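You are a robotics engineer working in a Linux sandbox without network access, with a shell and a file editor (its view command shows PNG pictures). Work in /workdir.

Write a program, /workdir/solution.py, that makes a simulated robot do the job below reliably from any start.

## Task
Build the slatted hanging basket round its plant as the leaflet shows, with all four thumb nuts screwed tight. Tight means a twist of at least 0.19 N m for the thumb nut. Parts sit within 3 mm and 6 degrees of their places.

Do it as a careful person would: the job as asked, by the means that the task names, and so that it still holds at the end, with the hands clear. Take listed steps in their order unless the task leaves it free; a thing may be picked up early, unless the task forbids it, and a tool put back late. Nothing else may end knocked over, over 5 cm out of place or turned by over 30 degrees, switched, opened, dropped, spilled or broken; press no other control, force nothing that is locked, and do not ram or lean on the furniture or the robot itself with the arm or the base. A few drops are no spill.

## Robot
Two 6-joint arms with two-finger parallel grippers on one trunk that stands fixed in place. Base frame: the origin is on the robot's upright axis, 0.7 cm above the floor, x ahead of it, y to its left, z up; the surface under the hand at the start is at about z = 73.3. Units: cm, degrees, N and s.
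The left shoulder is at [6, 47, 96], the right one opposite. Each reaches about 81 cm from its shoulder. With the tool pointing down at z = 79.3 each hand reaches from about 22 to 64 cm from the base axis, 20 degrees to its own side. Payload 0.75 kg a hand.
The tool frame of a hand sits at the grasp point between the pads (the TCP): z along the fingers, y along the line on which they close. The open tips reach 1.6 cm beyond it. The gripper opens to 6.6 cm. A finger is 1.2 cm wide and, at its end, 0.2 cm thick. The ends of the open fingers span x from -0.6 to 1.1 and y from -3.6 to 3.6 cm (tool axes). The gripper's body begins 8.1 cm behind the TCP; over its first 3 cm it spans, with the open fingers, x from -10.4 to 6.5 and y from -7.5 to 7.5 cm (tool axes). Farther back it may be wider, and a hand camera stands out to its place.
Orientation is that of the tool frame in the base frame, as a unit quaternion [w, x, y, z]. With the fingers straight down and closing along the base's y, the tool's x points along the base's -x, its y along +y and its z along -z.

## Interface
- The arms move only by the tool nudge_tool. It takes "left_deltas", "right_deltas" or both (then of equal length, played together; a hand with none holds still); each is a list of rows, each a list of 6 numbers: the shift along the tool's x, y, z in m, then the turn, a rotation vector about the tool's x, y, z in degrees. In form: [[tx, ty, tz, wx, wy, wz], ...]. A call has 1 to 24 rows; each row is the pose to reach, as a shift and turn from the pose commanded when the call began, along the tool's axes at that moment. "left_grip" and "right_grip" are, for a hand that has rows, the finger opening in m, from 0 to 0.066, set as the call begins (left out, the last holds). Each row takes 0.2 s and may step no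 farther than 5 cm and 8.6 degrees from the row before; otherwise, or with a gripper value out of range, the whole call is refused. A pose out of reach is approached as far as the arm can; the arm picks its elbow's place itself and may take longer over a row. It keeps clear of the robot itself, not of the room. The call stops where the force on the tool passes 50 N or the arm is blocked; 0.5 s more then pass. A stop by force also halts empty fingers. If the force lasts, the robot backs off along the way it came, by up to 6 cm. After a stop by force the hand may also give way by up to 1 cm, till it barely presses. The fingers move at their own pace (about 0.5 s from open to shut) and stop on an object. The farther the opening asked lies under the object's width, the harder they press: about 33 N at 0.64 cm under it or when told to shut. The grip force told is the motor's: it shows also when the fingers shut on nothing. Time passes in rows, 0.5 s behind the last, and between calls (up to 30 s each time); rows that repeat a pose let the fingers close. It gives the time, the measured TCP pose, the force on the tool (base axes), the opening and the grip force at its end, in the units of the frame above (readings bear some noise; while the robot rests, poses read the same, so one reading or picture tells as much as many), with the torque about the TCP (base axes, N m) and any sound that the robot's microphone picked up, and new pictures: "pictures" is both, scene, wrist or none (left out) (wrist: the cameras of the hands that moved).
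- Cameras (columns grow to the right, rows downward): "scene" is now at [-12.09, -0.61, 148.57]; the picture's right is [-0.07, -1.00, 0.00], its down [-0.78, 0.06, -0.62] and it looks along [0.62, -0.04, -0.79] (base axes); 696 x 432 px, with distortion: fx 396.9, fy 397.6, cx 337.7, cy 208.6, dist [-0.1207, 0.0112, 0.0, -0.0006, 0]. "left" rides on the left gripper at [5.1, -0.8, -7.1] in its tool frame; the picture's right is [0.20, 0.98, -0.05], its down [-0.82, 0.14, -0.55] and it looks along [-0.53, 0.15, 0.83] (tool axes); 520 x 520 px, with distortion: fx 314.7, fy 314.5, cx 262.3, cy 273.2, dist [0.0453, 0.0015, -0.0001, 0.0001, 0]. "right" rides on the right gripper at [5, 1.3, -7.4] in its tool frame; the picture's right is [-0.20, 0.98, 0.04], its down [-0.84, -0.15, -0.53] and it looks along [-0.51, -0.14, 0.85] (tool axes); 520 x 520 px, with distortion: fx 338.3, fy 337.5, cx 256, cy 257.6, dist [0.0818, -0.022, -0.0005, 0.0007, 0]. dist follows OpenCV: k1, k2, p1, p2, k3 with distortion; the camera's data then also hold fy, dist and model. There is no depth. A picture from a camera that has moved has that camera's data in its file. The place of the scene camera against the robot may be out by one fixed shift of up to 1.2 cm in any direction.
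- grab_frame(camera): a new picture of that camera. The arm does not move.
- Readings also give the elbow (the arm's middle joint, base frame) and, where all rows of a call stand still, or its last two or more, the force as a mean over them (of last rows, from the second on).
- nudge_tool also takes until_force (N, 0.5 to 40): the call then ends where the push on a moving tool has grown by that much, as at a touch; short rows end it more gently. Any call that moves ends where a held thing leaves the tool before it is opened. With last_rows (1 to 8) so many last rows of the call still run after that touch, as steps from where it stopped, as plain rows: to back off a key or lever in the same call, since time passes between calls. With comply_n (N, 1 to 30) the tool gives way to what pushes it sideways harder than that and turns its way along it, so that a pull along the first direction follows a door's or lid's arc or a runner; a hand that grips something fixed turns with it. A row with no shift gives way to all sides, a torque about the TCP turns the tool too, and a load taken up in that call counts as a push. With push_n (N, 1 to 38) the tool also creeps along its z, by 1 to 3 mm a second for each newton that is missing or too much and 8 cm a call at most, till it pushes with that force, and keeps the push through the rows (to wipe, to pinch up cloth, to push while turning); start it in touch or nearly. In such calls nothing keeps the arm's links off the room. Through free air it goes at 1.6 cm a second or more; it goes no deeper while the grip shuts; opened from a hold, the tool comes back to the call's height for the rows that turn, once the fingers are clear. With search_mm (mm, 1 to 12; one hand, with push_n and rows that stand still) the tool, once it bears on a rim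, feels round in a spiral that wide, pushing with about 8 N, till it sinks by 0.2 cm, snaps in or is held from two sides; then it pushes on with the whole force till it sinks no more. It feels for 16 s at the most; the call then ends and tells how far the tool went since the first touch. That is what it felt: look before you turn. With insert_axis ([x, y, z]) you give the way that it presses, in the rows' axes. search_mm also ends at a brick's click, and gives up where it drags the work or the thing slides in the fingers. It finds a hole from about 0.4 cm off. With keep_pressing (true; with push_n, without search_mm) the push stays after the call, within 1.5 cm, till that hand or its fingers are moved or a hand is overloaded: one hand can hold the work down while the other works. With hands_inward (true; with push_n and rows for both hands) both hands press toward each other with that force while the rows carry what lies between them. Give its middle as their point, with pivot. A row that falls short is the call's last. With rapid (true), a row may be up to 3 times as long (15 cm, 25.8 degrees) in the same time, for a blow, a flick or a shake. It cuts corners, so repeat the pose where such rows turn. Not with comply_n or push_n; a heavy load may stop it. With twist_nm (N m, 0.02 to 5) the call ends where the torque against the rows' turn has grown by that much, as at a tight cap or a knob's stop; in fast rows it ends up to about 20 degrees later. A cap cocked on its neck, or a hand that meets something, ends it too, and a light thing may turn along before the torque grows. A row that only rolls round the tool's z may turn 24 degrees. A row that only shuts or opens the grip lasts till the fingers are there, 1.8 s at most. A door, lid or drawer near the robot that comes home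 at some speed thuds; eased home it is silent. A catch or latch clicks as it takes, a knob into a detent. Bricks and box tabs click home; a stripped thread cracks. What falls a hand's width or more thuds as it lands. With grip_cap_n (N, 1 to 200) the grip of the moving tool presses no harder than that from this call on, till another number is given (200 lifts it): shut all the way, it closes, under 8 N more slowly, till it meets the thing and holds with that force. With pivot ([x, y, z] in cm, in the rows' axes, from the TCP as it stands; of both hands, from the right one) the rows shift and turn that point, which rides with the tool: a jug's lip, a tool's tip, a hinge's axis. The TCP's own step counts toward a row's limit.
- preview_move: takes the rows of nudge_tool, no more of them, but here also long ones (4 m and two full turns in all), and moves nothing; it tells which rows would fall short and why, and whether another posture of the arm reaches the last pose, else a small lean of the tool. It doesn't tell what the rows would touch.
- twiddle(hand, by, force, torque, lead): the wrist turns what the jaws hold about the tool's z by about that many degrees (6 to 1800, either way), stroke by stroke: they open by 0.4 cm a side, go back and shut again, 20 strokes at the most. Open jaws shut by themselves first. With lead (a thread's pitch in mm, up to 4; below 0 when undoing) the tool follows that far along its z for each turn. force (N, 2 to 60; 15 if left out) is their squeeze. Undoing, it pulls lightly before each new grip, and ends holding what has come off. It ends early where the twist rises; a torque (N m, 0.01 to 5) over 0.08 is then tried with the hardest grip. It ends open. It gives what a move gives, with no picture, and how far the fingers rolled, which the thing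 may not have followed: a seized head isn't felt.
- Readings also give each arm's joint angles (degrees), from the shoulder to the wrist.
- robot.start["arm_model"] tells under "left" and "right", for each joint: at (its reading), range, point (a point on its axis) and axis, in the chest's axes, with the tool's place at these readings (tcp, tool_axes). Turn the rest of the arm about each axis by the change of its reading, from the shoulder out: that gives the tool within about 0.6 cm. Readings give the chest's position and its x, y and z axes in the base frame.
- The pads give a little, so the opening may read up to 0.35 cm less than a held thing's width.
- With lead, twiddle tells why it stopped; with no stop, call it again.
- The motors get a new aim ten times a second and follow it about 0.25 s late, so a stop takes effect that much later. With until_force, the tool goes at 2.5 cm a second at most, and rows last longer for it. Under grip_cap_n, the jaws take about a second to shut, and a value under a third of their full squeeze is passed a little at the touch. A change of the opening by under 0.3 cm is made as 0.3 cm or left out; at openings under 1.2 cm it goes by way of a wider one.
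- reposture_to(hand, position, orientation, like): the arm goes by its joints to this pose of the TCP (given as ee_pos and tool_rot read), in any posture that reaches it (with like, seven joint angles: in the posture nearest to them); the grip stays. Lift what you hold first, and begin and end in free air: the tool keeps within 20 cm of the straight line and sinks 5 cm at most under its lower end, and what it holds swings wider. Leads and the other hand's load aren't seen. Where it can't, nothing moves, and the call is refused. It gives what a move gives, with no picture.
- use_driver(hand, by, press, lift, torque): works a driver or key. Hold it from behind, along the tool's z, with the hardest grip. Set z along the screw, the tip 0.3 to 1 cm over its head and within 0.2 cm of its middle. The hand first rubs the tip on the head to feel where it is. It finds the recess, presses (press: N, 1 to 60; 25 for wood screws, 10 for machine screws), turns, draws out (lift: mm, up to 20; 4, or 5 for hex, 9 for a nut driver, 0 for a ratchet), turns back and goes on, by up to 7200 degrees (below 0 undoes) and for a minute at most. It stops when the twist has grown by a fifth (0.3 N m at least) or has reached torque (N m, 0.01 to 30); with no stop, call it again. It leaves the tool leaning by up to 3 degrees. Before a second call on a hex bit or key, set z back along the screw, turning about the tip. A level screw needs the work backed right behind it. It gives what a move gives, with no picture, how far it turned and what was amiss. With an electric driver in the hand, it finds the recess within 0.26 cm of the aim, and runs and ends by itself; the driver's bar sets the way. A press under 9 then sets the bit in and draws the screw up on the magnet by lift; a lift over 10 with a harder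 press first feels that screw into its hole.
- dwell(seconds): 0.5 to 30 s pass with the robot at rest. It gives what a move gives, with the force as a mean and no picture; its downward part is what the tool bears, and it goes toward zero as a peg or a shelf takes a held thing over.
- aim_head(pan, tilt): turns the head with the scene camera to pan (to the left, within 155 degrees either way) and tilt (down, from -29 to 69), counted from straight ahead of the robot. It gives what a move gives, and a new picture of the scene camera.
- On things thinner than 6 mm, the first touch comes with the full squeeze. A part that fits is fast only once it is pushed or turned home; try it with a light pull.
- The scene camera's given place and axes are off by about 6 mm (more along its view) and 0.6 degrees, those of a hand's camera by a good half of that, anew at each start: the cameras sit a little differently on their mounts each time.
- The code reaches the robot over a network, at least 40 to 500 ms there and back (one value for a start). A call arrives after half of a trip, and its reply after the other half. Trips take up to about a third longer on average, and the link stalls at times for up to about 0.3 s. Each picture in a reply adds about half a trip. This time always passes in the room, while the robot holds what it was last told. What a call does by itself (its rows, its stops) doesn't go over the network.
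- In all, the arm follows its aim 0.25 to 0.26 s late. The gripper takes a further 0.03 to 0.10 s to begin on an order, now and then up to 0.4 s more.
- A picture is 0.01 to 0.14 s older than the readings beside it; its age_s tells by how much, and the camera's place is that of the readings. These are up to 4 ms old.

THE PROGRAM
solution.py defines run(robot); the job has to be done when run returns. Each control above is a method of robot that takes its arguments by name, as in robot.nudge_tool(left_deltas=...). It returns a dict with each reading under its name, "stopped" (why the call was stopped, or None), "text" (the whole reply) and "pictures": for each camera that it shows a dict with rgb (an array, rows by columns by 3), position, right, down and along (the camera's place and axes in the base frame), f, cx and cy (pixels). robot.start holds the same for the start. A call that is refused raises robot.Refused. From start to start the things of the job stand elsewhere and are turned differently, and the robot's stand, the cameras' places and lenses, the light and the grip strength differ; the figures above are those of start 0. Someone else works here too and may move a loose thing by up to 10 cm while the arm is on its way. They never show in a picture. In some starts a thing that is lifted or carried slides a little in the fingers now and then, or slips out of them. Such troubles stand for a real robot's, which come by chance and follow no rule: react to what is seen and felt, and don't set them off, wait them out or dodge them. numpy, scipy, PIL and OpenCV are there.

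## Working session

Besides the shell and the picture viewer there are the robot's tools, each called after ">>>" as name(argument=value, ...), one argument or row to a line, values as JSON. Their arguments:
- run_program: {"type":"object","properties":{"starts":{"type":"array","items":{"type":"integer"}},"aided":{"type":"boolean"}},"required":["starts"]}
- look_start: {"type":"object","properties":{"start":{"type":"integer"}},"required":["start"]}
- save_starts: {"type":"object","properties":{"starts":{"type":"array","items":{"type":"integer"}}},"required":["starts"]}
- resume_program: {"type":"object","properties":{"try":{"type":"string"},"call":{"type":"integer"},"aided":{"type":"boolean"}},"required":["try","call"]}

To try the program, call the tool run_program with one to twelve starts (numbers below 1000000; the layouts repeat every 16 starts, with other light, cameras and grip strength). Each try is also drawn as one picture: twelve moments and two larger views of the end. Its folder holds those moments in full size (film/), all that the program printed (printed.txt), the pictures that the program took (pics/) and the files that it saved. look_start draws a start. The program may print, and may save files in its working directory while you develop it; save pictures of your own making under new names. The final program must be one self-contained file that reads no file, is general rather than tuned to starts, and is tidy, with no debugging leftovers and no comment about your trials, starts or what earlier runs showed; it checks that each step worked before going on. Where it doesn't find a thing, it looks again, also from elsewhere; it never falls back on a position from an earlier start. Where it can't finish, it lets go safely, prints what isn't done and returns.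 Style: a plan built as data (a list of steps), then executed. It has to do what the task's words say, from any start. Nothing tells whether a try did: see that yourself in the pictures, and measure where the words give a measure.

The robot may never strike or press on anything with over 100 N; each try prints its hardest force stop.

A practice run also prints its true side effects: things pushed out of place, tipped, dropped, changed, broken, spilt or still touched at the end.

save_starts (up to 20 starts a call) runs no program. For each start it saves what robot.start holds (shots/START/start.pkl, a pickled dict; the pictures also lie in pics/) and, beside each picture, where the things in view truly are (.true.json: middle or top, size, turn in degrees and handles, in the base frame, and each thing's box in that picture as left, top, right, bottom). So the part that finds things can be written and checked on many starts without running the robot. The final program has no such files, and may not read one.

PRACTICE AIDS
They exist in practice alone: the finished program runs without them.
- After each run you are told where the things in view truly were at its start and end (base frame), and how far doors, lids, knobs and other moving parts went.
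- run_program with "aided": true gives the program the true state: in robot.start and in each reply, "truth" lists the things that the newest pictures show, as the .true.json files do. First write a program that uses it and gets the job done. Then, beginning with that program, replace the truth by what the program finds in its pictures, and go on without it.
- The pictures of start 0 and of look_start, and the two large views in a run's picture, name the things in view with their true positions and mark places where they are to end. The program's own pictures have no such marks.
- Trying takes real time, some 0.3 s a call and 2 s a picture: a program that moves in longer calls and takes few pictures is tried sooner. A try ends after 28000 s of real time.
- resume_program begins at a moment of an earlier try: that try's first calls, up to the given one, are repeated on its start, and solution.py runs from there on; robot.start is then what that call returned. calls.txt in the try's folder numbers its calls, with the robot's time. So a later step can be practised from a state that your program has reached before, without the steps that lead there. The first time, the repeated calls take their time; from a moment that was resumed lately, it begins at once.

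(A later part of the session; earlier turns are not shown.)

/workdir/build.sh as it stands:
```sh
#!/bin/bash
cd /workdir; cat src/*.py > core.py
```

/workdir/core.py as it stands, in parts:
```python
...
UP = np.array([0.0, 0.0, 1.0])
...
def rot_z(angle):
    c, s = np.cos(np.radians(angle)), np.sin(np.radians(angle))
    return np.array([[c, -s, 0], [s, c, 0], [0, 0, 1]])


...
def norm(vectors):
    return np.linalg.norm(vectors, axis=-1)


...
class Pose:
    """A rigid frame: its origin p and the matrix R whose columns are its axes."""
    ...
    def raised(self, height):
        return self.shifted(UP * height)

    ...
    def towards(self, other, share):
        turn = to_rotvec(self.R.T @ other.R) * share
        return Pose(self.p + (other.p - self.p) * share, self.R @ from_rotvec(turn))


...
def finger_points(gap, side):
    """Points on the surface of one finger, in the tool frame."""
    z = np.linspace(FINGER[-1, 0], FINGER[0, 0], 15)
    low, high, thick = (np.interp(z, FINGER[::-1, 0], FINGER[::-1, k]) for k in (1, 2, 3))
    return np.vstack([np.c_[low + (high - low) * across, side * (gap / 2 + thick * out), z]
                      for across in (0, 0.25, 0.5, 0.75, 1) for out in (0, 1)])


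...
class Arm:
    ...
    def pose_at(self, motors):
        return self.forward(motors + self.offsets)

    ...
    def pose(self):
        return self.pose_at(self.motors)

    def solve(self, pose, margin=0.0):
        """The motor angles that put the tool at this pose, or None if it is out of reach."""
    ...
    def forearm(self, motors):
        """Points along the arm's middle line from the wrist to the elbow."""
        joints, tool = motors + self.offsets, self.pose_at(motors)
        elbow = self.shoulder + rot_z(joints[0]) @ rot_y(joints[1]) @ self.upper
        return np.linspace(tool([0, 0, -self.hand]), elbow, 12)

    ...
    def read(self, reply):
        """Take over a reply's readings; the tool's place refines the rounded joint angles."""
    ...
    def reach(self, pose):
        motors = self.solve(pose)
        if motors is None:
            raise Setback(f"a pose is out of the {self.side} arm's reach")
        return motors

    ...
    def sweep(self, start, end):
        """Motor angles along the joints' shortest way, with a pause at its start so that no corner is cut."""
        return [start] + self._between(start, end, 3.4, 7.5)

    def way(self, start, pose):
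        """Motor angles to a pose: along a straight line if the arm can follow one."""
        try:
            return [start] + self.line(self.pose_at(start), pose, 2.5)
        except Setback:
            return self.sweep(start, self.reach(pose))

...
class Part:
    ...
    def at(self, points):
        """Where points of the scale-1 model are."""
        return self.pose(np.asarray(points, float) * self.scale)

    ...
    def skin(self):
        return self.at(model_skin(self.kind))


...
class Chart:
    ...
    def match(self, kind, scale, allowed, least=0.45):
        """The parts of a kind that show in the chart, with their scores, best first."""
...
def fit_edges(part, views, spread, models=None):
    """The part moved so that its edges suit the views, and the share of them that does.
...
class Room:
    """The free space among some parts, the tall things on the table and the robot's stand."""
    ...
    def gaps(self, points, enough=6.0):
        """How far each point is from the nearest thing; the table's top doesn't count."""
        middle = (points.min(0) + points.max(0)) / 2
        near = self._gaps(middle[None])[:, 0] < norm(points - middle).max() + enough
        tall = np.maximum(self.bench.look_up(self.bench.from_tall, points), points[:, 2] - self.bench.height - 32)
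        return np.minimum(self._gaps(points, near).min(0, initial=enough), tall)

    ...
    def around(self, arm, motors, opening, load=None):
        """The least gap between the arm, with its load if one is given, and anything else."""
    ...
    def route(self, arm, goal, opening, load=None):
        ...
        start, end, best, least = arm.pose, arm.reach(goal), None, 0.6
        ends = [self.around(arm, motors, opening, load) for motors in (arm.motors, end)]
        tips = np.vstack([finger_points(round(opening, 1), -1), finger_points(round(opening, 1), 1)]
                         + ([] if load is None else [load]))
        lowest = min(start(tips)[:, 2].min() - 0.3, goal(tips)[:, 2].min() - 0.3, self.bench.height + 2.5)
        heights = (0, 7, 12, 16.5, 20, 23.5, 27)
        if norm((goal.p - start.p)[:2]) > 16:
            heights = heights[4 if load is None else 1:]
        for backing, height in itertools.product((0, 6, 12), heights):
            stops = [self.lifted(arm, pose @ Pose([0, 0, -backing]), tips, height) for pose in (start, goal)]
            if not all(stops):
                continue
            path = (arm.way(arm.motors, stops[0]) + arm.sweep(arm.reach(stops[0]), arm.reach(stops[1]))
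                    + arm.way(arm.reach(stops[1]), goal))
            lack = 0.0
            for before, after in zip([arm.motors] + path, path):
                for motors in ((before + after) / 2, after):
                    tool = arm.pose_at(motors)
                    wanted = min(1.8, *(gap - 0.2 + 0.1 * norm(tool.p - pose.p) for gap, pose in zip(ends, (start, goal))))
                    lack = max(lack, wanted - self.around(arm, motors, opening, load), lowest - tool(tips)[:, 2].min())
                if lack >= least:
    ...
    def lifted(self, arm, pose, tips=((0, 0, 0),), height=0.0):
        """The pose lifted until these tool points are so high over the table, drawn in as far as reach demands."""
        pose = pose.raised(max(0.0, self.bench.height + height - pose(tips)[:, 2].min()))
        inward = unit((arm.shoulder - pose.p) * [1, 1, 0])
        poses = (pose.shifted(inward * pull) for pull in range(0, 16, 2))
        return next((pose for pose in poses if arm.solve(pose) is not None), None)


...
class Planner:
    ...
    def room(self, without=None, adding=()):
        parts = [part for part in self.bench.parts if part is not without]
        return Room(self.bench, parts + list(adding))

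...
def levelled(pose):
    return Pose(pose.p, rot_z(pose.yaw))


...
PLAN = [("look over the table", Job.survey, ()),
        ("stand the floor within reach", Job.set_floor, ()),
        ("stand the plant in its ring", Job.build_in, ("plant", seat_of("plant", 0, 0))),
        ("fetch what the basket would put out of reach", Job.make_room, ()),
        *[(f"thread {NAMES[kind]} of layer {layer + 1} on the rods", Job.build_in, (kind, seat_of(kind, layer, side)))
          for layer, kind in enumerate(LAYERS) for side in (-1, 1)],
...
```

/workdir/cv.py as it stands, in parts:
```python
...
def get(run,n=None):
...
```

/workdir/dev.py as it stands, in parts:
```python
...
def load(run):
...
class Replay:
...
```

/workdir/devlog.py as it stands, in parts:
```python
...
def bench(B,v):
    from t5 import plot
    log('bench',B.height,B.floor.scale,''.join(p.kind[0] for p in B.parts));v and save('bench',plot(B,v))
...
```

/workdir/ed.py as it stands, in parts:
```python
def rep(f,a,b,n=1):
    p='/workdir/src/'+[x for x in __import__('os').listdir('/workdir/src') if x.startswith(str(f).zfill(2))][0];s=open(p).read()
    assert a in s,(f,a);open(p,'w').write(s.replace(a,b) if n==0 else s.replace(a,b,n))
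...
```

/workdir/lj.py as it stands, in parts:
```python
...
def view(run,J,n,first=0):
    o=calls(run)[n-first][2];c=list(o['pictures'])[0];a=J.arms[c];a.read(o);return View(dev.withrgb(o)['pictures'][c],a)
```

```bash
cd /workdir && for d in runs/023_*; do echo "$d: $(grep TIGHT $d/log.txt | awk '{printf "%s/%s ",$3,$4}') | strokes $(grep -c stroke $d/log.txt) | $(grep SITE $d/log.txt | cut -c1-110)"; done; ls runs/023_start71 | head -50 | tr '\n' ' '
```

```text
runs/023_start64: 0.32/-0.59 0.29/-0.16 0.33/-0.14 0.33/-0.13  | strokes 30 | [36] SITE left [48.4  10.19 73.12] [40.5  17.   73.04] 0.0
[109] SITE left [47.67 10.83 73.13] [40.5  17.   73.04] 0.0
runs/023_start65: 0.32/0.04 0.33/-0.04 0.54/-0.08 0.33/-0.09  | strokes 26 | [37] SITE right [ 44.05 -17.39  73.88] [ 39.   -20.5   73.77] 0.0
runs/023_start66: 0.4/-0.09 0.37/-0.22 0.37/-0.16 0.36/-0.05  | strokes 24 | [36] SITE left [54.95  0.42 73.74] [37.5  14.   73.39] 30.0
runs/023_start68: 0.37/-0.11 0.32/-0.1 0.3/-0.14 0.32/-0.11  | strokes 24 | [37] SITE right [ 39.29 -37.28  74.58] [ 45.   -38.5   74.59] 0.0
runs/023_start71: 0.46/-0.11 0.32/-0.07 0.39/-0.05 0.44/-0.12  | strokes 30 | [36] SITE right [43.97 -2.27 74.68] [ 37.5  -13.    74.54] -15.0
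runs/023_start72: 0.36/-0.11 0.35/-0.06 0.34/-0.04 0.41/0.01  | strokes 23 | [37] SITE right [ 47.58 -15.75  74.85] [ 45.   -20.5   74.64] -30.0
runs/023_start73: 0.4/-0.04 0.43/-0.08 0.33/-0.02 0.39/-0.04  | strokes 20 | [37] SITE right [ 41.93 -12.88  74.67] [ 40.5  -16.    74.44] 0.0
runs/023_start74: 0.36/-0.07 0.34/-0.02 0.4/-0.15 0.3/-0.08  | strokes 26 | [36] SITE right [35.47 -5.02 74.63] [ 39.   -25.    74.29] 0.0
runs/023_start75: 0.33/-0.04 0.27/-0.15 0.36/-0.14 0.34/-0.06  | strokes 29 | [36] SITE right [42.74 -6.32 75.01] [ 46.5  -38.5   75.08] 0.0
[103] SITE right [ 46.26 -38.26  75.1 ] [ 46.26 -38.26  75.1 ] 0.0
[129] SITE right [ 46.31 -38.28  74.93] [ 46.31 -38.28  74.93] 0.0
[155] SITE right [ 46.29 -38.31  75.21] [ 46.29 -38.31  75.21] 0.0
runs/023_start76: 0.4/-0.02 0.4/-0.02 0.35/0.02 0.46/-0.07  | strokes 28 | [37] SITE right [ 43.56 -14.38  73.91] [ 40.5 -16.   73.9] -0.0
runs/023_start77: 0.29/0.08 0.4/-0.15 0.42/-0.16 0.38/-0.03  | strokes 24 | [36] SITE right [ 46.23 -17.62  74.4 ] [ 43.5  -19.    74.38] -15.0
runs/023_start79: 0.36/-0.08 0.31/-0.08 0.43/-0.02 0.32/0.11  | strokes 24 | [37] SITE right [ 46.89 -29.15  74.53] [ 46.89 -29.15  74.53] 0.0
calls.txt ck1000.pkl ck1044.pkl ck109.pkl ck1162.pkl ck132.pkl ck159.pkl ck180.pkl ck208.pkl ck228.pkl ck250.pkl ck292.pkl ck330.pkl ck36.pkl ck375.pkl ck395.pkl ck436.pkl ck484.pkl ck523.pkl ck538.pkl ck576.pkl ck596.pkl ck714.pkl ck751.pkl ck858.pkl ck903.pkl d film film.png log.txt pics printed.txt rec.pkl solution.py 
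```

```bash
cd /workdir && grep -B2 SETBACK runs/023_*/log.txt | sed 's/runs\/023_start//; s/\/log.txt//' | cut -c1-150
```

```text
64-[84] at grasp [ 0.06  0.02 -0.08] [-4.8  3.1 -0.6]
64-[85] gap 4.77 4.74
64:[87] !!! SETBACK Setback('the left arm was stopped: stopped in row 6 (left hand): the held thing left the tool; the commanded pose is now the measu
--
64-[645] gap 2.27 2.29
64-[646] hold nut share 1.0 [ 0.07  0.03 -0.11] [-0.04  0.04 -0.  ]
64:[647] !!! SETBACK Setback('the left arm was stopped: stopped in row 6 (left hand): the held thing left the tool; the commanded pose is now the meas
--
64-[943] basket 0.78 [ 0.25  0.39 -0.04] [ 0.14 -0.08 -1.52]
64-[943] nut nut share 0.88 [ 0.02  0.05 -0.15] [0. 0. 0.]
64:[953] !!! SETBACK Setback('the left arm was stopped: stopped in row 1 (left hand): the held thing left the tool; the commanded pose is now the meas
--
65-[262] at grasp [ 0.06 -0.02  0.07] [-4.4 -6.2 -1.1]
65-[263] gap 1.82 1.94
65:[264] !!! SETBACK Setback('the right arm was stopped: stopped in row 4 (right hand): the held thing left the tool; the commanded pose is now the me
--
66-[130] gap 1.76 1.91
66-[131] hold brown share 0.8 [0.02 0.   0.1 ] [-0.11  0.65 -0.01]
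66:[131] !!! SETBACK Setback('there is no clear way for the left arm')
--
72-[137] gap 1.57 1.69
72-[138] hold brown share 0.76 [ 0.   -0.04 -0.02] [ 0.06  0.41 -0.46]
72:[139] !!! SETBACK Setback('the right arm was stopped: stopped in row 5 (right hand): the held thing left the tool; the commanded pose is now the me
--
72-[211] look brown share 0.86 [-0.1   0.04 -0.03] [ 0.15  0.09 -0.27] z 74.61
72-[212] look brown share 0.31 [ 0.02 -0.    0.03] [ 0.03  0.05 -0.02] z 74.63
72:[212] !!! SETBACK Setback("a brown slat doesn't look as expected")
--
72-[348] at grasp [ 0.03  0.01 -0.03] [-0.8  1.1  2.1]
72-[349] gap 1.58 1.69
72:[351] !!! SETBACK Setback('the left arm was stopped: stopped in row 19 (left hand): the held thing left the tool; the commanded pose is now the mea
--
72-[383] at grasp [-0.06  0.07  0.01] [-2.3 -2.7 -0.6]
72-[384] gap 1.58 1.69
72:[385] !!! SETBACK Setback('the right arm was stopped: stopped in row 4 (right hand): the held thing left the tool; the commanded pose is now the me
--
73-[110] look brown share 0.84 [0.05 0.01 0.07] [-0.09 -0.19 -0.21] z 74.47
73-[111] look brown share 0.34 [-0.03  0.    0.  ] [-0.02 -0.06 -0.03] z 74.48
73:[111] !!! SETBACK Setback("a brown slat doesn't look as expected")
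--
74-[465] look brown share 0.93 [ 0.04  0.01 -0.12] [ 0.11  0.05 -0.24] z 74.45
74-[466] look brown share 0.39 [ 0.01 -0.   -0.01] [ 0.03  0.01 -0.02] z 74.44
74:[466] !!! SETBACK Setback("a brown slat doesn't look as expected")
--
74-[1118] basket 0.81 [ 0.39 -0.61 -0.01] [ 0.09 -0.02 -0.07]
74-[1118] nut nut share 0.85 [-0.01 -0.01 -0.04] [0. 0. 0.]
74:[1123] !!! SETBACK Setback('the right arm was stopped: stopped in row 2 (right hand): the held thing left the tool; the commanded pose is now the m
74:[1124] !!! SETBACK Setback('the right arm was stopped: stopped in row 1 (right hand): the held thing left the tool; the commanded pose is now the m
--
75-[77] at grasp [0.08 0.07 0.1 ] [-3.1 -2.8  0. ]
75-[78] gap 5.59 5.5
75:[81] !!! SETBACK Setback('the right arm was stopped: stopped in row 10 (right hand): the held thing left the tool; the commanded pose is now the me
--
75-[109] look plant share 0.84 [0.02 0.23 0.12] [1.46 0.65 0.  ] z 75.34
75-[110] look plant share 0.47 [-0.21 -0.51  0.05] [ 0.25  0.05 -0.  ] z 75.39
75:[110] !!! SETBACK Setback("the plant doesn't look as expected")
--
75-[135] look plant share 0.86 [0.13 0.2  0.1 ] [1.16 0.52 0.  ] z 75.21
75-[136] look plant share 0.45 [-0.19 -0.55  0.1 ] [ 0.27 -0.11  0.  ] z 75.31
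75:[136] !!! SETBACK Setback("the plant doesn't look as expected")
--
75-[319] gap 1.81 1.93
75-[320] hold white share 0.76 [ 0.03 -0.01 -0.07] [-0.16  0.06  0.01]
75:[321] !!! SETBACK Setback('the right arm was stopped: stopped in row 6 (right hand): the held thing left the tool; the commanded pose is now the me
--
79-[202] look white share 0.85 [ 0.08 -0.03 -0.07] [-0.14  0.01 -0.56] z 74.39
79-[203] look white share 0.43 [-0.02 -0.    0.04] [-0.04  0.01 -0.08] z 74.42
79:[203] !!! SETBACK Setback("a white slat doesn't look as expected")
```

```bash
cd /workdir && sed -n 1,60p runs/023_start75/log.txt | cut -c1-150; cat dev.py | head -40; cat mont.py
```

```text
[0] === STEP 0 look over the table t 0.0 real 1
[36] bench 75.08 1.08 fpbbbbbbbbwwwwssnnnn
[36] === STEP 1 stand the floor within reach t 85.6 real 126
[36] SITE right [42.74 -6.32 75.01] [ 46.5  -38.5   75.08] 0.0
[36] MOVE right brown [ 41.74 -42.78  75.06] to [ 46.8  -63.4   75.08] 0.0 -0.27
[37] look brown share 0.91 [ 0.   -0.04  0.02] [-0.14  0.01 -0.13] z 75.07
[38] look brown share 0.89 [ 0.04  0.01 -0.1 ] [-0.11 -0.02  0.1 ] z 74.98
[44] at grasp [0.05 0.02 0.12] [ 1.9  0.2 -3.2]
[45] gap 1.81 1.94
[49] lower 0.0 [-0.06 -0.08  0.02] [-3.   1.3  2.5]
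[50] lower -0.25 [ 0.07 -0.1  -0.05] [-5.3  2.5  7.1]
[51] lower -0.5 [ 0.1  -0.1  -0.05] [-1.5 -0.2  7.6]
[53] MOVE right white [ 45.3  -33.52  75.05] to [ 45.   -68.8   75.08] 0.0 -0.27
[55] look white share 0.87 [-0.01 -0.01 -0.01] [-0.21  0.19 -0.08] z 75.03
[56] look white share 0.83 [ 0.16 -0.   -0.13] [-0.02  0.08 -0.06] z 74.9
[59] at grasp [ 0.07  0.05 -0.01] [-2.6 -0.4  1.3]
[60] gap 1.81 1.94
[64] lower 0.0 [-0.03 -0.13 -0.03] [ 0.6 -0.6  1.6]
[65] lower -0.25 [-0.   -0.13 -0.12] [-1.2  0.1  5.1]
[66] lower -0.5 [ 0.08 -0.15 -0.11] [-3.8  1.7  9. ]
[70] look floor share 0.97 [ 0.03 -0.05 -0.07] [-0.01  0.03  0.07] z 74.94
[71] look floor share 0.94 [-0.04  0.03 -0.05] [-0.02  0.09  0.14] z 74.89
[77] at grasp [0.08 0.07 0.1 ] [-3.1 -2.8  0. ]
[78] gap 5.59 5.5
[81] !!! SETBACK Setback('the right arm was stopped: stopped in row 10 (right hand): the held thing left the tool; the commanded pose is now the measu
[103] bench 75.08 1.08 fpbbbbbbbbwwwwssnnnn
[103] SITE right [ 46.26 -38.26  75.1 ] [ 46.26 -38.26  75.1 ] 0.0
[104] look floor share 0.99 [ 0.01 -0.03 -0.03] [ 0.31 -0.26  0.05] z 75.07
[107] basket 0.86 [0.06 0.04 0.02] [-0.17  0.21 -0.03]
[107] === STEP 2 stand the plant in its ring t 265.4 real 223
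[107] TAKE plant [ 39.65 -19.26  75.21] 1.78 1.4 drop 0
[109] look plant share 0.84 [0.02 0.23 0.12] [1.46 0.65 0.  ] z 75.34
[110] look plant share 0.47 [-0.21 -0.51  0.05] [ 0.25  0.05 -0.  ] z 75.39
[110] !!! SETBACK Setback("the plant doesn't look as expected")
[129] bench 75.08 1.08 fpbbbbbbbbwwwwssnnnn
[129] SITE right [ 46.31 -38.28  74.93] [ 46.31 -38.28  74.93] 0.0
[130] look floor share 0.98 [0.03 0.   0.04] [-0.06 -0.   -0.13] z 74.97
[133] basket 0.88 [0.08 0.05 0.02] [-0.11  0.27  0.01]
[133] TAKE plant [ 39.66 -19.23  75.1 ] 1.79 1.4 drop 0
[135] look plant share 0.86 [0.13 0.2  0.1 ] [1.16 0.52 0.  ] z 75.21
[136] look plant share 0.45 [-0.19 -0.55  0.1 ] [ 0.27 -0.11  0.  ] z 75.31
[136] !!! SETBACK Setback("the plant doesn't look as expected")
[155] bench 75.08 1.07 fpbbbbbbbbwwwwssnnnn
[155] SITE right [ 46.29 -38.31  75.21] [ 46.29 -38.31  75.21] 0.0
[156] look floor share 0.98 [ 0.06  0.01 -0.09] [-0.04 -0.    0.01] z 75.12
[159] basket 0.86 [0.06 0.04 0.01] [-0.13  0.21 -0.11]
[159] TAKE plant [ 39.65 -19.35  75.13] 1.77 1.4 drop 0
[161] look plant share 0.89 [0.01 0.33 0.16] [1.87 0.53 0.  ] z 75.31
[162] look plant share 0.52 [-0.17 -0.47  0.09] [0.7 0.1 0. ] z 75.4
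[165] at grasp [-0.03  0.09 -0.09] [-0.5  0.5  0.9]
[166] gap 6.07 6.01
[167] hold plant share 0.57 [0.28 0.32 0.07] [ 2.44 -1.47 -0.08]
[169] hold plant share 0.63 [-0.04  0.08 -0.04] [0.57 0.45 0.02]
[177] lower 0.0 [-0.03  0.12  0.16] [-4.3 -2.8  1.5]
[178] lower -0.25 [0.1  0.1  0.14] [-2.   1.   6.4]
[181] basket 0.8 [0.13 0.09 0.03] [-0.08 -0.02 -0.08]
[181] seat plant share 0.76 [0.01 0.03 0.12] [-0.33  0.73 -0.  ]
[181] === STEP 3 fetch what the basket would put out of reach t 459.6 real 331
[181] === STEP 4 thread a brown slat of layer 1 on the rods t 459.6 real 331
[181] TAKE brown [ 64.68 -27.44  74.96] 3.7 0.53 drop 0.7
"""development helpers: recorder"""
import pickle, numpy as np, time, cv2
np.set_printoptions(precision=2,suppress=True,linewidth=200)
class Rec:
    def __init__(s,robot,path='rec.pkl'):
        s.r=robot;s.start=robot.start;s.Refused=robot.Refused;s.f=open(path,'wb');s.n=0;s.last=robot.start
        s.put('start',{},robot.start)
    def put(s,name,k,o):
        o=dict(o);o['pictures']={c:{a:b for a,b in p.items() if a!='rgb'} for c,p in o.get('pictures',{}).items()}
        pickle.dump((name,k,o),s.f);s.f.flush()
    def __getstate__(s): return {}
    def __setstate__(s,d): pass
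    def __getattr__(s,name):
        if name.startswith('_') or name=='r': raise AttributeError(name)
        def call(**k):
            o=getattr(s.r,name)(**k);s.n+=1;s.last=o;s.put(name,k,o);return o
        return call
def load(run):
    import glob,os
    out=[];f=open(run+'/rec.pkl','rb')
    while True:
        try: out.append(pickle.load(f))
        except Exception: break
    files={c:sorted(glob.glob(f'{run}/pics/*_{c}.png'),key=lambda x:int(os.path.basename(x).split('_')[0])) for c in('left','right','scene')}
    for n,k,o in out:
        for c,p in o['pictures'].items(): p['file']=files[c].pop(0) if files[c] else None
    return out
def withrgb(o):
    o=dict(o);o['pictures']={c:dict(p,rgb=cv2.imread(p['file'])[:,:,::-1].copy()) for c,p in o['pictures'].items()};return o
class End(BaseException): pass
class Replay:
    class Refused(Exception): pass
    def __init__(s,run,stop=None):
        s.L=load(run);s.start=withrgb(s.L[0][2]);s.n=0;s.stop=stop or len(s.L)-1;s.last=s.start
    def __getstate__(s): return {}
    def __setstate__(s,d): pass
    def __getattr__(s,name):
        if name.startswith('_') or name=='L': raise AttributeError(name)
        def call(**k):
            s.n+=1
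import sys,cv2,numpy as np,os
def mont(files,out,cols=3,rot=False,scale=1):
    ims=[]
    for f in files:
        im=cv2.imread(f) if isinstance(f,str) else f
        if rot: im=im[::-1,::-1].copy()
        if scale!=1: im=cv2.resize(im,None,fx=scale,fy=scale,interpolation=cv2.INTER_AREA if scale<1 else cv2.INTER_CUBIC)
        if isinstance(f,str): cv2.putText(im,os.path.basename(f)[:-4],(3,14),0,.5,(0,0,255),1)
        ims.append(im)
    h=max(i.shape[0] for i in ims);w=max(i.shape[1] for i in ims)
    ims=[np.pad(i,((0,h-i.shape[0]),(0,w-i.shape[1]),(0,0))) for i in ims]
    while len(ims)%cols: ims.append(0*ims[0])
    cv2.imwrite(out,np.vstack([np.hstack(ims[i:i+cols]) for i in range(0,len(ims),cols)]))
if __name__=='__main__':
    mont(sys.argv[4:],'/workdir/tmp/m.jpg',int(sys.argv[1]),sys.argv[2]=='r',float(sys.argv[3]))
```

```bash
cd /workdir && python mont.py 3 n 1 runs/023_start75/d/0109_look.jpg runs/023_start75/d/0110_look.jpg runs/023_start75/d/0167_hold.jpg
```

```text
(no output)
```

View /workdir/tmp/m.jpg

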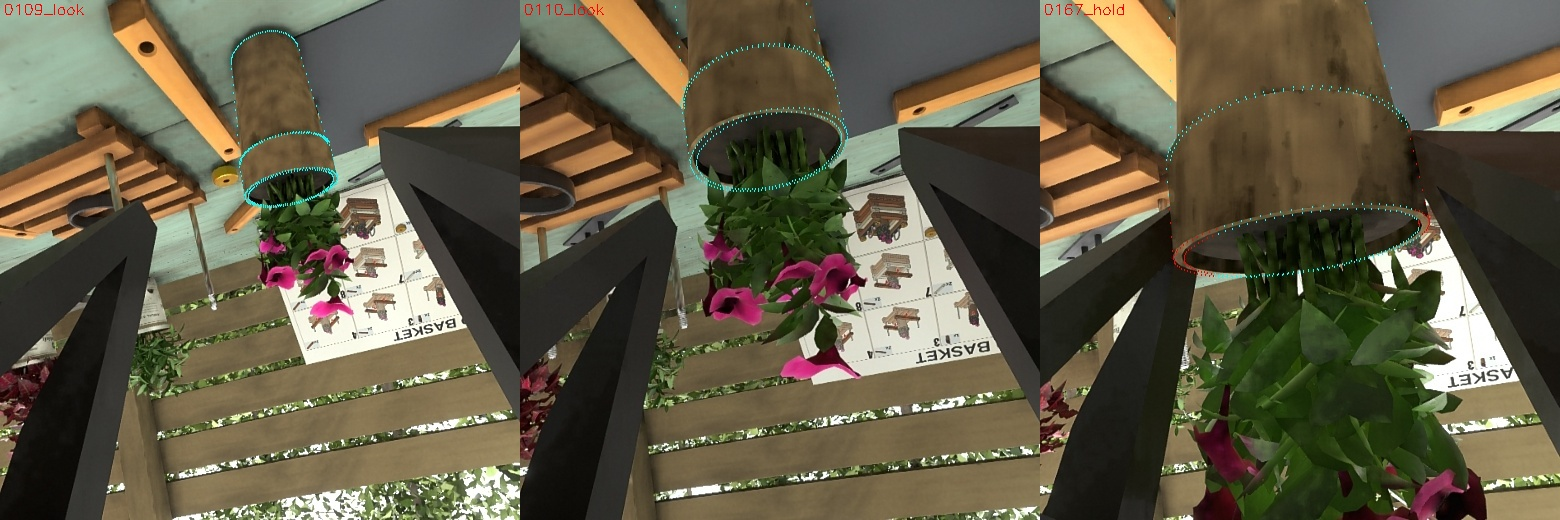

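```bash
cd /workdir && python - <<'E'
import json,glob
for s in range(0,16):
    T={}
    for f in glob.glob(f'shots/{s}/**/*.true.json',recursive=True):
        d=json.load(open(f))
        for t in (d if isinstance(d,list) else d.get('things',d)):
            T[t['name']]=t
    if s==0: print(list(T)); print([v for k,v in T.items() if 'pot' in k or 'petunia' in k or 'plant' in k][:2])
    print(s,[(k[:14],v['size']) for k,v in T.items() if ('floor' in k or 'petunia' in k or 'pot' in k or 'plant' in k)][:3])
E
```

```text
['slatted basket floor', 'potted calibrachoa', 'brown slat', 'white slat', 'hanger strap']
[{'name': 'potted calibrachoa', 'centre': [33.5, 14.4, 81.3], 'size': [5.2, 5.2, 15.8], 'yaw': 159.0, 'tilt': 4, 'foot_top_z': [73.2, 89.4], 'box': [136, -3, 239, 92]}]
0 [('slatted basket', [13.9, 13.9, 12.7]), ('potted calibra', [5.2, 5.2, 15.8])]
1 [('slatted basket', [16.2, 16.2, 14.8]), ('potted calibra', [6.1, 6.1, 18.4])]
2 [('slatted basket', [15.7, 15.7, 14.3]), ('potted calibra', [5.8, 5.9, 17.7])]
3 [('slatted basket', [14.4, 14.4, 13.1]), ('potted calibra', [5.4, 5.4, 16.3])]
4 [('slatted basket', [15.8, 15.8, 14.4]), ('potted calibra', [5.9, 5.9, 17.9])]
5 [('slatted basket', [14.8, 14.8, 13.5]), ('potted calibra', [5.5, 5.5, 16.7])]
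6 [('slatted basket', [14.2, 14.2, 12.9]), ('potted calibra', [5.3, 5.3, 16.1])]
7 [('slatted basket', [14.2, 14.2, 13.0]), ('potted calibra', [5.3, 5.3, 16.1])]
8 [('slatted basket', [14.1, 14.1, 12.9]), ('potted calibra', [5.3, 5.3, 16.0])]
9 [('slatted basket', [15.5, 15.5, 14.2]), ('potted calibra', [5.8, 5.8, 17.6])]
10 [('slatted basket', [14.9, 14.9, 13.6]), ('potted calibra', [5.6, 5.6, 16.9])]
11 [('slatted basket', [16.2, 16.2, 14.8]), ('potted calibra', [6.1, 6.1, 18.4])]
12 [('slatted basket', [14.6, 14.6, 13.3]), ('potted calibra', [5.4, 5.4, 16.5])]
13 [('slatted basket', [15.5, 15.5, 14.2]), ('potted calibra', [5.8, 5.8, 17.6])]
14 [('slatted basket', [14.7, 14.7, 13.4]), ('potted calibra', [5.5, 5.5, 16.7])]
15 [('slatted basket', [14.1, 14.1, 12.8]), ('potted calibra', [5.3, 5.3, 15.9])]
```

```bash
cd /workdir && for d in runs/023_*; do echo "$d $(grep STEP $d/log.txt | tail -1 | awk '{print $(NF-2),$NF}') $(stat -c %y $d/log.txt | cut -c1-16)"; done; sed -n 40,70p dev.py; cat lj.py; python - <<'E'
import dev,glob,numpy as np,re
for d in sorted(glob.glob('runs/023_*')):
    L=dev.load(d)
    h=float(re.search(r'bench (\S+)',open(d+'/log.txt').read()).group(1))
    for i,(n,k,o) in enumerate(L):
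        if o.get('stopped'):
            s='left' if 'left_deltas' in k else 'right'
            print(d[-2:],i,np.round(np.array(o[s+'_ee_pos'])-[0,0,h],1),np.round(np.array(L[i-1][2][s+'_ee_pos'])-[0,0,h],1),o[s+'_finger_gap'],o.get('sound'), [l for l in o['text'].split('\n') if 'sound' in l or 'heard' in l])
E
```

```text
runs/023_start64 2237.3 2132 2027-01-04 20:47
runs/023_start65 2318.9 2167 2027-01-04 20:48
runs/023_start66 1977.0 2399 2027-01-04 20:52
runs/023_start68 1788.5 1823 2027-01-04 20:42
runs/023_start71 2352.6 2279 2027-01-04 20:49
runs/023_start72 2009.0 2146 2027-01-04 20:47
runs/023_start73 1914.2 1740 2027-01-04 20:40
runs/023_start74 2028.0 2339 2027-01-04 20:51
runs/023_start75 2234.8 2422 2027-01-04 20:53
runs/023_start76 2266.3 2216 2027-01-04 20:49
runs/023_start77 1942.6 1845 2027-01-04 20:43
runs/023_start79 1657.3 1643 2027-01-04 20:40
            s.n+=1
            if s.n>s.stop: raise End('end')
            n,k0,o=s.L[s.n]
            if n!=name or set(k)!=set(k0): raise End(f'diverged at {s.n}: {n} {list(k0)} vs {name} {list(k)}')
            s.last=withrgb(o);return s.last
        return call
"""load a run's job checkpoint and its views"""
from cv import *; from mont import mont
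def job(run,ck=None):
    cks=sorted(int(f.split('/ck')[-1][:-4]) for f in glob.glob(f'/workdir/runs/{run}/ck*.pkl'))
    ck=max(c for c in cks if ck is None or c<=ck)
    return pickle.load(open(f'/workdir/runs/{run}/ck{ck}.pkl','rb'))[1]
_L={}
def calls(run):
    if run not in _L: _L[run]=dev.load('/workdir/runs/'+run)
    return _L[run]
def view(run,J,n,first=0):
    o=calls(run)[n-first][2];c=list(o['pictures'])[0];a=J.arms[c];a.read(o);return View(dev.withrgb(o)['pictures'][c],a)
64 87 [47.8 10.9 11.9] [47.9 10.8  6.3] 0.0 None []
64 647 [48.4 44.6 10.6] [47.6 47.1  4.8] 0.0 None []
64 953 [34.6 23.7 13.8] [34.7 23.6 14.2] 0.0 None []
65 264 [39.  -1.9  3.6] [39.1 -1.7  2. ] 0.0 None []
72 139 [ 43.6 -62.8  11.5] [ 43.3 -62.6   4. ] 0.0 None []
72 351 [31.9  3.5  4.1] [35.4 32.8  4.3] 0.0 None []
72 385 [32.2 -4.6  4.4] [32.1 -4.8  1.9] 0.0 None []
74 1123 [ 44.2 -19.9  15. ] [ 44.2 -19.6  15.4] 0.0 None []
74 1124 [ 44.2 -19.9  15. ] [ 44.2 -19.9  15. ] 0.0 None []
75 81 [ 45.9 -39.4   8.1] [ 47.  -36.5  24.8] 0.0 None []
75 321 [37.5  6.1  9.2] [37.4  6.7  2.6] 0.0 None []
```

```bash
cd /workdir && grep -A14 "^\[1106\]\|^\[111[0-9]\] basket" runs/023_start74/log.txt | cut -c1-170 | head -24; python - <<'E'
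import dev,glob,numpy as np,re
for d,a,b,s in (('runs/023_start74',1118,1128,'right'),('runs/023_start64',946,957,'left')):
    L=dev.load(d)
    for i in range(a,b):
        n,k,o=L[i]
        print(i,n[:5],k.get(s+'_grip'),o[s+'_ee_pos'],o[s+'_finger_gap'],o[s+'_gripper_force'],o[s+'_force'],o[s+'_joint angles'][-1],bool(o['stopped']))
E
```

```text
[1118] basket 0.81 [ 0.39 -0.61 -0.01] [ 0.09 -0.02 -0.07]
[1118] nut nut share 0.85 [-0.01 -0.01 -0.04] [0. 0. 0.]
[1123] !!! SETBACK Setback('the right arm was stopped: stopped in row 2 (right hand): the held thing left the tool; the commanded pose is now the measured one')
[1124] !!! SETBACK Setback('the right arm was stopped: stopped in row 1 (right hand): the held thing left the tool; the commanded pose is now the measured one')
[1146] find basket 1 0.84 [-1.21  0.12  0.07] 3.7
[1146] bench 74.29 0.99 pbbbbbbbwwwwbssnnnnf
[1150] basket 0.75 [ 0.02 -0.02 -0.04] [-0.22  0.14 -0.08]
[1152] basket 0.74 [-0.01 -0.01 -0.  ] [ 0.02 -0.07  0.08]
[1157] basket 0.73 [ 0.04 -0.07 -0.07] [0.2  0.05 0.09]
[1157] nut nut share 0.78 [ 0.    0.01 -0.02] [0. 0. 0.]
[1167] stroke [0.43 0.17 0.36 0.11] [ 8.4  1.2 16.9] [ 0.08 -0.67 -0.55]
[1169] basket 0.69 [ 2.43  1.81 -0.06] [  0.38  -0.07 -16.58]
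[1169] nut nut share 0.77 [-0.04  0.   -0.08] [0. 0. 0.]
[1171] TIGHT 0.3 -0.08
[1171] === STEP 26 take the hands away t 2028.0 real 2339
1118 nudge 0.034395841400692954 [43.6, -20.29, 89.0] 3.44 0.0 [0.5, 1.4, 0.3] -2.1 False
1119 nudge None [43.95, -19.85, 89.49] 3.44 0.0 [0.1, -0.2, -2.7] -2.1 False
1120 nudge None [44.15, -19.66, 89.74] 3.44 0.1 [0.2, 0.1, -2.6] -159.3 False
1121 nudge 0.0 [44.21, -19.63, 89.7] 2.45 31.2 [3.2, 2.2, 0.6] -159.8 False
1122 nudge None [44.21, -19.62, 89.7] 2.45 31.0 [4.5, 2.6, 5.2] -159.8 False
1123 nudge None [44.15, -19.94, 89.32] 0.0 21.6 [0.7, 0.9, 0.2] -120.1 True
1124 nudge None [44.19, -19.89, 89.31] 0.0 21.6 [1.2, 1.1, 0.9] -120.1 True
1125 nudge None [44.2, -19.89, 89.37] 0.0 22.2 [4.3, 2.7, -0.9] -120.2 False
1126 nudge 0.03839584140069296 [44.22, -19.84, 89.51] 3.81 0.1 [1.5, 1.7, -1.8] -120.2 False
1127 nudge None [44.41, -19.76, 93.34] 3.81 0.0 [-0.5, -0.1, -3.3] -120.0 False
946 nudge None [34.7, 23.82, 87.33] 3.26 0.0 [0.8, -0.5, -0.4] 159.3 False
947 nudge 0.0 [34.7, 23.81, 87.33] 2.24 33.1 [0.2, 0.6, -0.4] 159.7 False
948 nudge None [34.7, 23.81, 87.33] 2.24 32.8 [0.1, 0.7, 4.5] 159.7 False
949 nudge None [34.72, 23.81, 87.32] 2.24 32.9 [-1.1, 1.6, 16.3] 159.7 False
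950 nudge None [34.72, 23.75, 87.27] 2.24 32.6 [0.5, -0.3, 6.8] 150.7 False
951 nudge None [34.72, 23.74, 87.25] 2.24 33.4 [-0.9, -1.6, 6.7] 140.8 False
952 nudge None [34.66, 23.57, 87.23] 2.14 33.2 [-0.4, -1.4, 7.0] 130.5 False
953 nudge None [34.61, 23.74, 86.84] 0.0 23.1 [0.2, 0.9, -0.3] 119.8 True
954 nudge None [34.66, 23.68, 86.91] 0.0 22.7 [-1.2, -0.5, -3.6] 119.7 False
955 nudge 0.036898442308679474 [34.74, 23.67, 87.02] 3.71 0.0 [0.0, 0.6, -2.5] 119.8 False
956 nudge None [35.03, 23.39, 90.73] 3.71 0.0 [-0.8, 0.5, -3.2] 120.0 False
```

```bash
cd /workdir && grep -B8 -A12 SETBACK runs/023_start66/log.txt | cut -c1-140; python - <<'E'
import dev,glob,numpy as np,re,collections
C=collections.Counter()
for d in sorted(glob.glob('runs/023_*')):
    L=dev.load(d)
    for i,(n,k,o) in enumerate(L[1:]):
        for l in o['text'].split('\n'):
            key=re.sub(r'[-\d.]+','#',l)[:60]
            if not re.match(r'(left|right|clock|chest|head)',key): C[key]+=1
print(C.most_common(20))
E
```

```text
[124] seat brown share 0.8 [ 0.01 -0.06 -0.  ] [-0.04  0.11 -0.03]
[124] === STEP 5 thread a brown slat of layer 1 on the rods t 280.9 real 235
[124] TAKE brown [38.19 25.21 73.3 ] 4.41 0.53 drop 0.7
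[125] look brown share 0.84 [-0.36 -0.07 -0.04] [-0.29 -0.29  0.11] z 73.26
[126] look brown share 0.83 [0.07 0.02 0.08] [-0.1   0.28 -0.14] z 73.34
[129] at grasp [-0.   -0.05 -0.01] [-4.8  2.2  1.6]
[130] gap 1.76 1.91
[131] hold brown share 0.8 [0.02 0.   0.1 ] [-0.11  0.65 -0.01]
[131] !!! SETBACK Setback('there is no clear way for the left arm')
[137] lower 0.0 [ 0.14 -0.02  0.06] [-0.5 -0.5  0.9]
[138] lower -0.25 [ 0.07 -0.06 -0.06] [-1.3  0.8  3.7]
[139] lower -0.5 [ 0.37 -0.1  -0.06] [-4.9  1.   8.5]
[159] find basket 1 0.76 [ 0.32  0.01 -0.11] -0.14
[159] bench 73.39 1.06 pbfbbbbbbbwwwwssnnnn
[159] TAKE brown [46.91 30.38 73.3 ] 3.61 0.53 drop 0.7
[161] look brown share 0.88 [-0.37  0.02 -0.14] [-0.15  0.19  0.05] z 73.16
[162] look brown share 0.78 [-0.01 -0.01  0.14] [-0.08  0.27 -0.05] z 73.3
[164] at grasp [-0.04 -0.03  0.02] [-2.2  0.1  2.6]
[165] gap 1.76 1.91
[166] hold brown share 0.85 [-0.01 -0.02  0.03] [0.09 0.37 0.22]
[169] hold brown share 0.82 [ 0.02 -0.02 -0.01] [-0.05 -0.13  0.15]
[('stopped in row # (right hand): the held thing left the tool;', 7), ('stopped in row # (left hand): the held thing left the tool; ', 4)]
```

```bash
cd /workdir && cat cv.py; cat > rp.py <<'E'
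"""replay a run from a checkpoint: rp.go(run, ck, stop) -> job"""
from lj import *
import core,devlog
def go(run,ck,stop=None,steps=1):
    k,J=pickle.load(open(f'/workdir/runs/{run}/ck{ck}.pkl','rb'))
    R=dev.Replay('/workdir/runs/'+run,stop);R.n=ck;J.robot=R
    for a in J.arms.values(): a.robot=R
    try:
        for title,action,args in core.PLAN[k:k+steps]: action(J,*args)
    except (dev.End,core.Setback) as e: print('END',repr(e),R.n)
    return J
E
python - <<'E'
from rp import *
J=go('023_start66',124)
a=J.arms['left'];H=J.hands[a];room=J.planner.room(H.part);load=replace(H.part,pose=H.hold).skin()
print(a.pose.p,a.motors)
for h in range(0,24,2):
    p=room.lifted(a,a.pose.raised(h));m=a.solve(p);t=a.pose_at(m)
    print(h,m,round(room.around(a,m,a.gap,load),2),room.gaps(t(a.body)).min().round(2),room.gaps(t(load)).min().round(2),room.gaps(a.forearm(m),10).min().round(2))
E
```

```text
"""cached calibrated views of recorded runs"""
from core import *; import dev, devlog, pickle, os, sys, glob
RUNS={0:'007_start0',1:'007_start1',2:'008_start18',3:'008_start19',4:'008_start20',5:'007_start5',6:'008_start22',7:'008_start23',8:'008_start8',9:'008_start9',10:'008_start26',11:'008_start11',12:'008_start28',13:'008_start13',14:'008_start30'}
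def get(run,n=None):
    run=RUNS.get(run,run)
    rp=dev.Replay('/workdir/runs/'+run);arms={s:Arm(rp,s) for s in('left','right')};views=[];scene=[]
    for i,(nm,k,o) in enumerate(rp.L):
        for c in o['pictures']:
            if c!='scene':
                if i: arms[c].read(o);views.append(View(dev.withrgb(o)['pictures'][c],arms[c]));views[-1].call=i
            else: scene.append(View(dev.withrgb(o)['pictures'][c]));scene[-1].call=i
    n=n or (24 if run.startswith('007') else 28)
    f=f'/workdir/cache/{run}.pkl'
    if not os.path.exists(f):
        z=calibrate(arms,views[:n]);pickle.dump((z,{s:(a.offsets,a.mount.p,a.mount.R) for s,a in arms.items()}),open(f,'wb'))
    z,c=pickle.load(open(f,'rb'))
    for s,a in arms.items(): a.offsets,a.mount,a.calibrated=c[s][0],Pose(*c[s][1:]),True
    for v in views: v.attach(arms[v.side])
    for s,a in arms.items(): a.balance=balance_of([v for v in views[:n] if v.side==s],z)
    return arms,z,views[:n],views[n:],scene,rp.start.get('truth')
if __name__=='__main__':
    for k in list(RUNS)[int(sys.argv[1])::2]:
        a,z,v,e,sc,T=get(k);print(k,round(z,2),min(x['foot_top_z'][0] for x in T[2:]),len(e),len(sc),T[2]['size'],T[0]['size'])
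[0] TAKE brown [38.19 25.21 73.3 ] 4.41 0.53 drop 0.7
[0] look brown share 0.84 [-0.36 -0.07 -0.04] [-0.29 -0.29  0.11] z 73.26
[0] look brown share 0.83 [0.07 0.02 0.08] [-0.1   0.28 -0.14] z 73.34
[0] at grasp [-0.   -0.05 -0.01] [-4.8  2.2  1.6]
[0] gap 1.76 1.91
[0] hold brown share 0.8 [0.02 0.   0.1 ] [-0.11  0.65 -0.01]
END Setback('there is no clear way for the left arm') 131
[43.34 25.39 78.  ] [-22.74  49.81  71.93 -16.31  87.02 156.3 ]
0 [-22.74  49.81  71.93 -16.31  87.02 156.3 ] 1.55 2.56 2.1 10.0
2 [-22.74  47.62  71.94 -16.3   89.14 155.78] 1.52 2.73 2.72 10.0
4 [-22.74  45.57  71.66 -16.3   91.4  155.22] 1.48 3.32 3.32 10.0
6 [-22.74  43.67  71.09 -16.33  93.8  154.62] 1.62 4.76 3.29 10.0
8 [-22.74  41.93  70.23 -16.39  96.33 153.99] 1.96 6.0 3.25 10.0
10 [-22.74  40.36  69.06 -16.48  98.98 153.33] 2.48 6.0 3.21 10.0
12 [-22.74  38.98  67.58 -16.61 101.76 152.62] 3.06 6.0 3.22 10.0
14 [-22.74  37.79  65.77 -16.79 104.66 151.86] 3.93 6.0 3.93 10.0
16 [-22.74  36.81  63.6  -17.02 107.71 151.04] 5.34 6.0 5.34 10.0
18 [-22.74  36.07  61.04 -17.32 110.9  150.15] 5.7 6.0 6.0 10.0
20 [-22.74  35.59  58.04 -17.7  114.26 149.16] 5.7 6.0 6.0 10.0
22 [-22.74  35.42  54.52 -18.19 117.82 148.06] 5.7 6.0 6.0 10.0
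```

```bash
cd /workdir && python - <<'E'
from rp import *
import core
orig=core.Room.route
def spy(self,arm,goal,opening,load=None):
    try: return orig(self,arm,goal,opening,load)
    except Setback:
        print('goal',goal.p,arm.reach(goal),'from',arm.motors)
        tips=np.vstack([finger_points(round(opening,1),-1),finger_points(round(opening,1),1),load])
        for h in (20,23.5,27,31,35):
            stops=[self.lifted(arm,p,tips,h) for p in (arm.pose,goal)]
            if not all(stops): print(h,stops);continue
            parts=arm.way(arm.motors,stops[0]),arm.sweep(arm.reach(stops[0]),arm.reach(stops[1])),arm.way(arm.reach(stops[1]),goal)
            print(h,[round(min(self.around(arm,m,opening,load) for m in p),2) for p in parts])
        raise
core.Room.route=spy
devlog.ON=False
J=go('023_start66',124)
E
```

```text
goal [27.82 10.7  98.3 ] [-71.9    8.29 100.04  30.92  67.19 -91.83] from [-22.74  49.81  71.93 -16.31  87.02 156.3 ]
20 [np.float64(1.51), np.float64(-2.89), np.float64(2.07)]
23.5 [np.float64(1.47), np.float64(-2.81), np.float64(2.07)]
27 [np.float64(1.55), np.float64(-1.69), np.float64(2.07)]
31 [np.float64(1.55), np.float64(-0.58), np.float64(2.07)]
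35 [None, <core.Pose object at 0x7f0ef5d4a330>]
END Setback('there is no clear way for the left arm') 131
```

```bash
cd /workdir && cat ed.py && cp -r src src_023 && python - <<'E'
from ed import *
rep(20,'''    def way(self, start, pose):''','''    def level_sweep(self, start, end):
        """Like sweep, but by way of a pose in which a load is as level as at both ends."""
        middle, turn = (start + end) / 2, self.pose_at(start).towards(self.pose_at(end), 0.5).R
        stops = [self.solve(Pose(self.pose_at(middle).p, rot_z(yaw) @ turn)) for yaw in (0, 180)]
        stop = min((stop for stop in stops if stop is not None), key=lambda stop: norm(stop - middle), default=middle)
        return self.sweep(start, stop) + self.sweep(stop, end)

    def way(self, start, pose):''')
rep(60,'''        for backing, height in itertools.product((0, 6, 12), heights):''','''        for backing, cross, height in itertools.product((0, 6, 12), (arm.sweep, arm.level_sweep), heights):''')
rep(60,'''+ arm.sweep(arm.reach(stops[0]), arm.reach(stops[1]))''','''+ cross(arm.reach(stops[0]), arm.reach(stops[1]))''')
E
./build.sh; python - <<'E'
from rp import *
devlog.ON=False
J=go('023_start66',124,132)
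import re
for run in sorted(glob.glob('runs/023_*')):
    run=run[5:]
    ns=[int(x) for x in re.findall(r'\[(\d+)\] look plant',open(f'runs/{run}/log.txt').read())][-2:]
    J=job(run,ns[0]);P=[p for p in J.bench.parts if p.kind=='plant'][0]
    v=[view(run,J,n) for n in ns];out=[]
    for tilt in (0.7,2.0):
        sp=np.array([.8,.8,.25,tilt,tilt,0,0])
        a,s1=fit_edges(P,v[:1],sp)
        if tilt<1: a.pose=levelled(a.pose)
        b,s2=fit_edges(a,[v[0],v[1],v[1]],sp/2)
        out+=[round(s1,2),round(s2,2),np.degrees(b.pose.R[:2,2]),b.at(UP*8)]
    print(run[-2:],*out)
E
```

```text
def rep(f,a,b,n=1):
    p='/workdir/src/'+[x for x in __import__('os').listdir('/workdir/src') if x.startswith(str(f).zfill(2))][0];s=open(p).read()
    assert a in s,(f,a);open(p,'w').write(s.replace(a,b) if n==0 else s.replace(a,b,n))
def between(f,a,b,new):
    p='/workdir/src/'+[x for x in __import__('os').listdir('/workdir/src') if x.startswith(str(f).zfill(2))][0];s=open(p).read()
    i=s.index(a);j=s.index(b,i) if b else len(s);open(p,'w').write(s[:i]+new+s[j:])
END End('end') 133
64 0.77 0.7 [0.28 0.  ] [49.1  64.41 80.48] 0.79 0.7 [0.44 0.2 ] [49.13 64.46 80.43]
65 0.85 0.72 [ 0.12 -0.03] [43.59 -4.39 82.56] 0.86 0.72 [ 0.72 -0.22] [43.64 -4.38 82.5 ]
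66 0.81 0.69 [0.3  0.37] [32.05 -8.63 82.18] 0.79 0.69 [0.41 0.47] [32.05 -8.63 82.19]
68 0.81 0.67 [ 0.11 -0.26] [ 24.02 -37.71  83.05] 0.84 0.68 [-0.15 -0.08] [ 24.02 -37.71  83.03]
71 0.81 0.72 [-0.25 -0.33] [ 50.55 -45.23  82.25] 0.82 0.71 [-0.23 -0.36] [ 50.55 -45.23  82.24]
72 0.81 0.71 [-0.21 -0.11] [ 34.81 -11.17  82.34] 0.81 0.71 [-0.48 -0.1 ] [ 34.79 -11.17  82.36]
73 0.85 0.7 [ 0.12 -0.32] [ 59.13 -20.27  82.85] 0.84 0.71 [ 0.27 -0.2 ] [ 59.15 -20.25  82.82]
74 0.81 0.7 [-0.02 -0.23] [62.75 -1.1  82.25] 0.83 0.7 [-0.12 -0.4 ] [62.75 -1.1  82.26]
75 0.88 0.5 [ 0.02 -0.43] [ 39.51 -19.58  83.98] 0.88 0.7 [-0.73 -4.03] [ 39.53 -19.59  83.93]
76 0.79 0.61 [-0.21 -0.25] [30.22  5.36 81.66] 0.81 0.61 [-0.55 -0.26] [30.23  5.37 81.66]
77 0.85 0.74 [0.09 0.22] [ 45.08 -67.11  82.89] 0.87 0.72 [0.39 0.33] [ 45.1  -67.11  82.86]
79 0.77 0.71 [-0.13  0.13] [ 34.73 -30.18  82.23] 0.82 0.7 [0.64 0.53] [ 34.75 -30.2   82.18]
```

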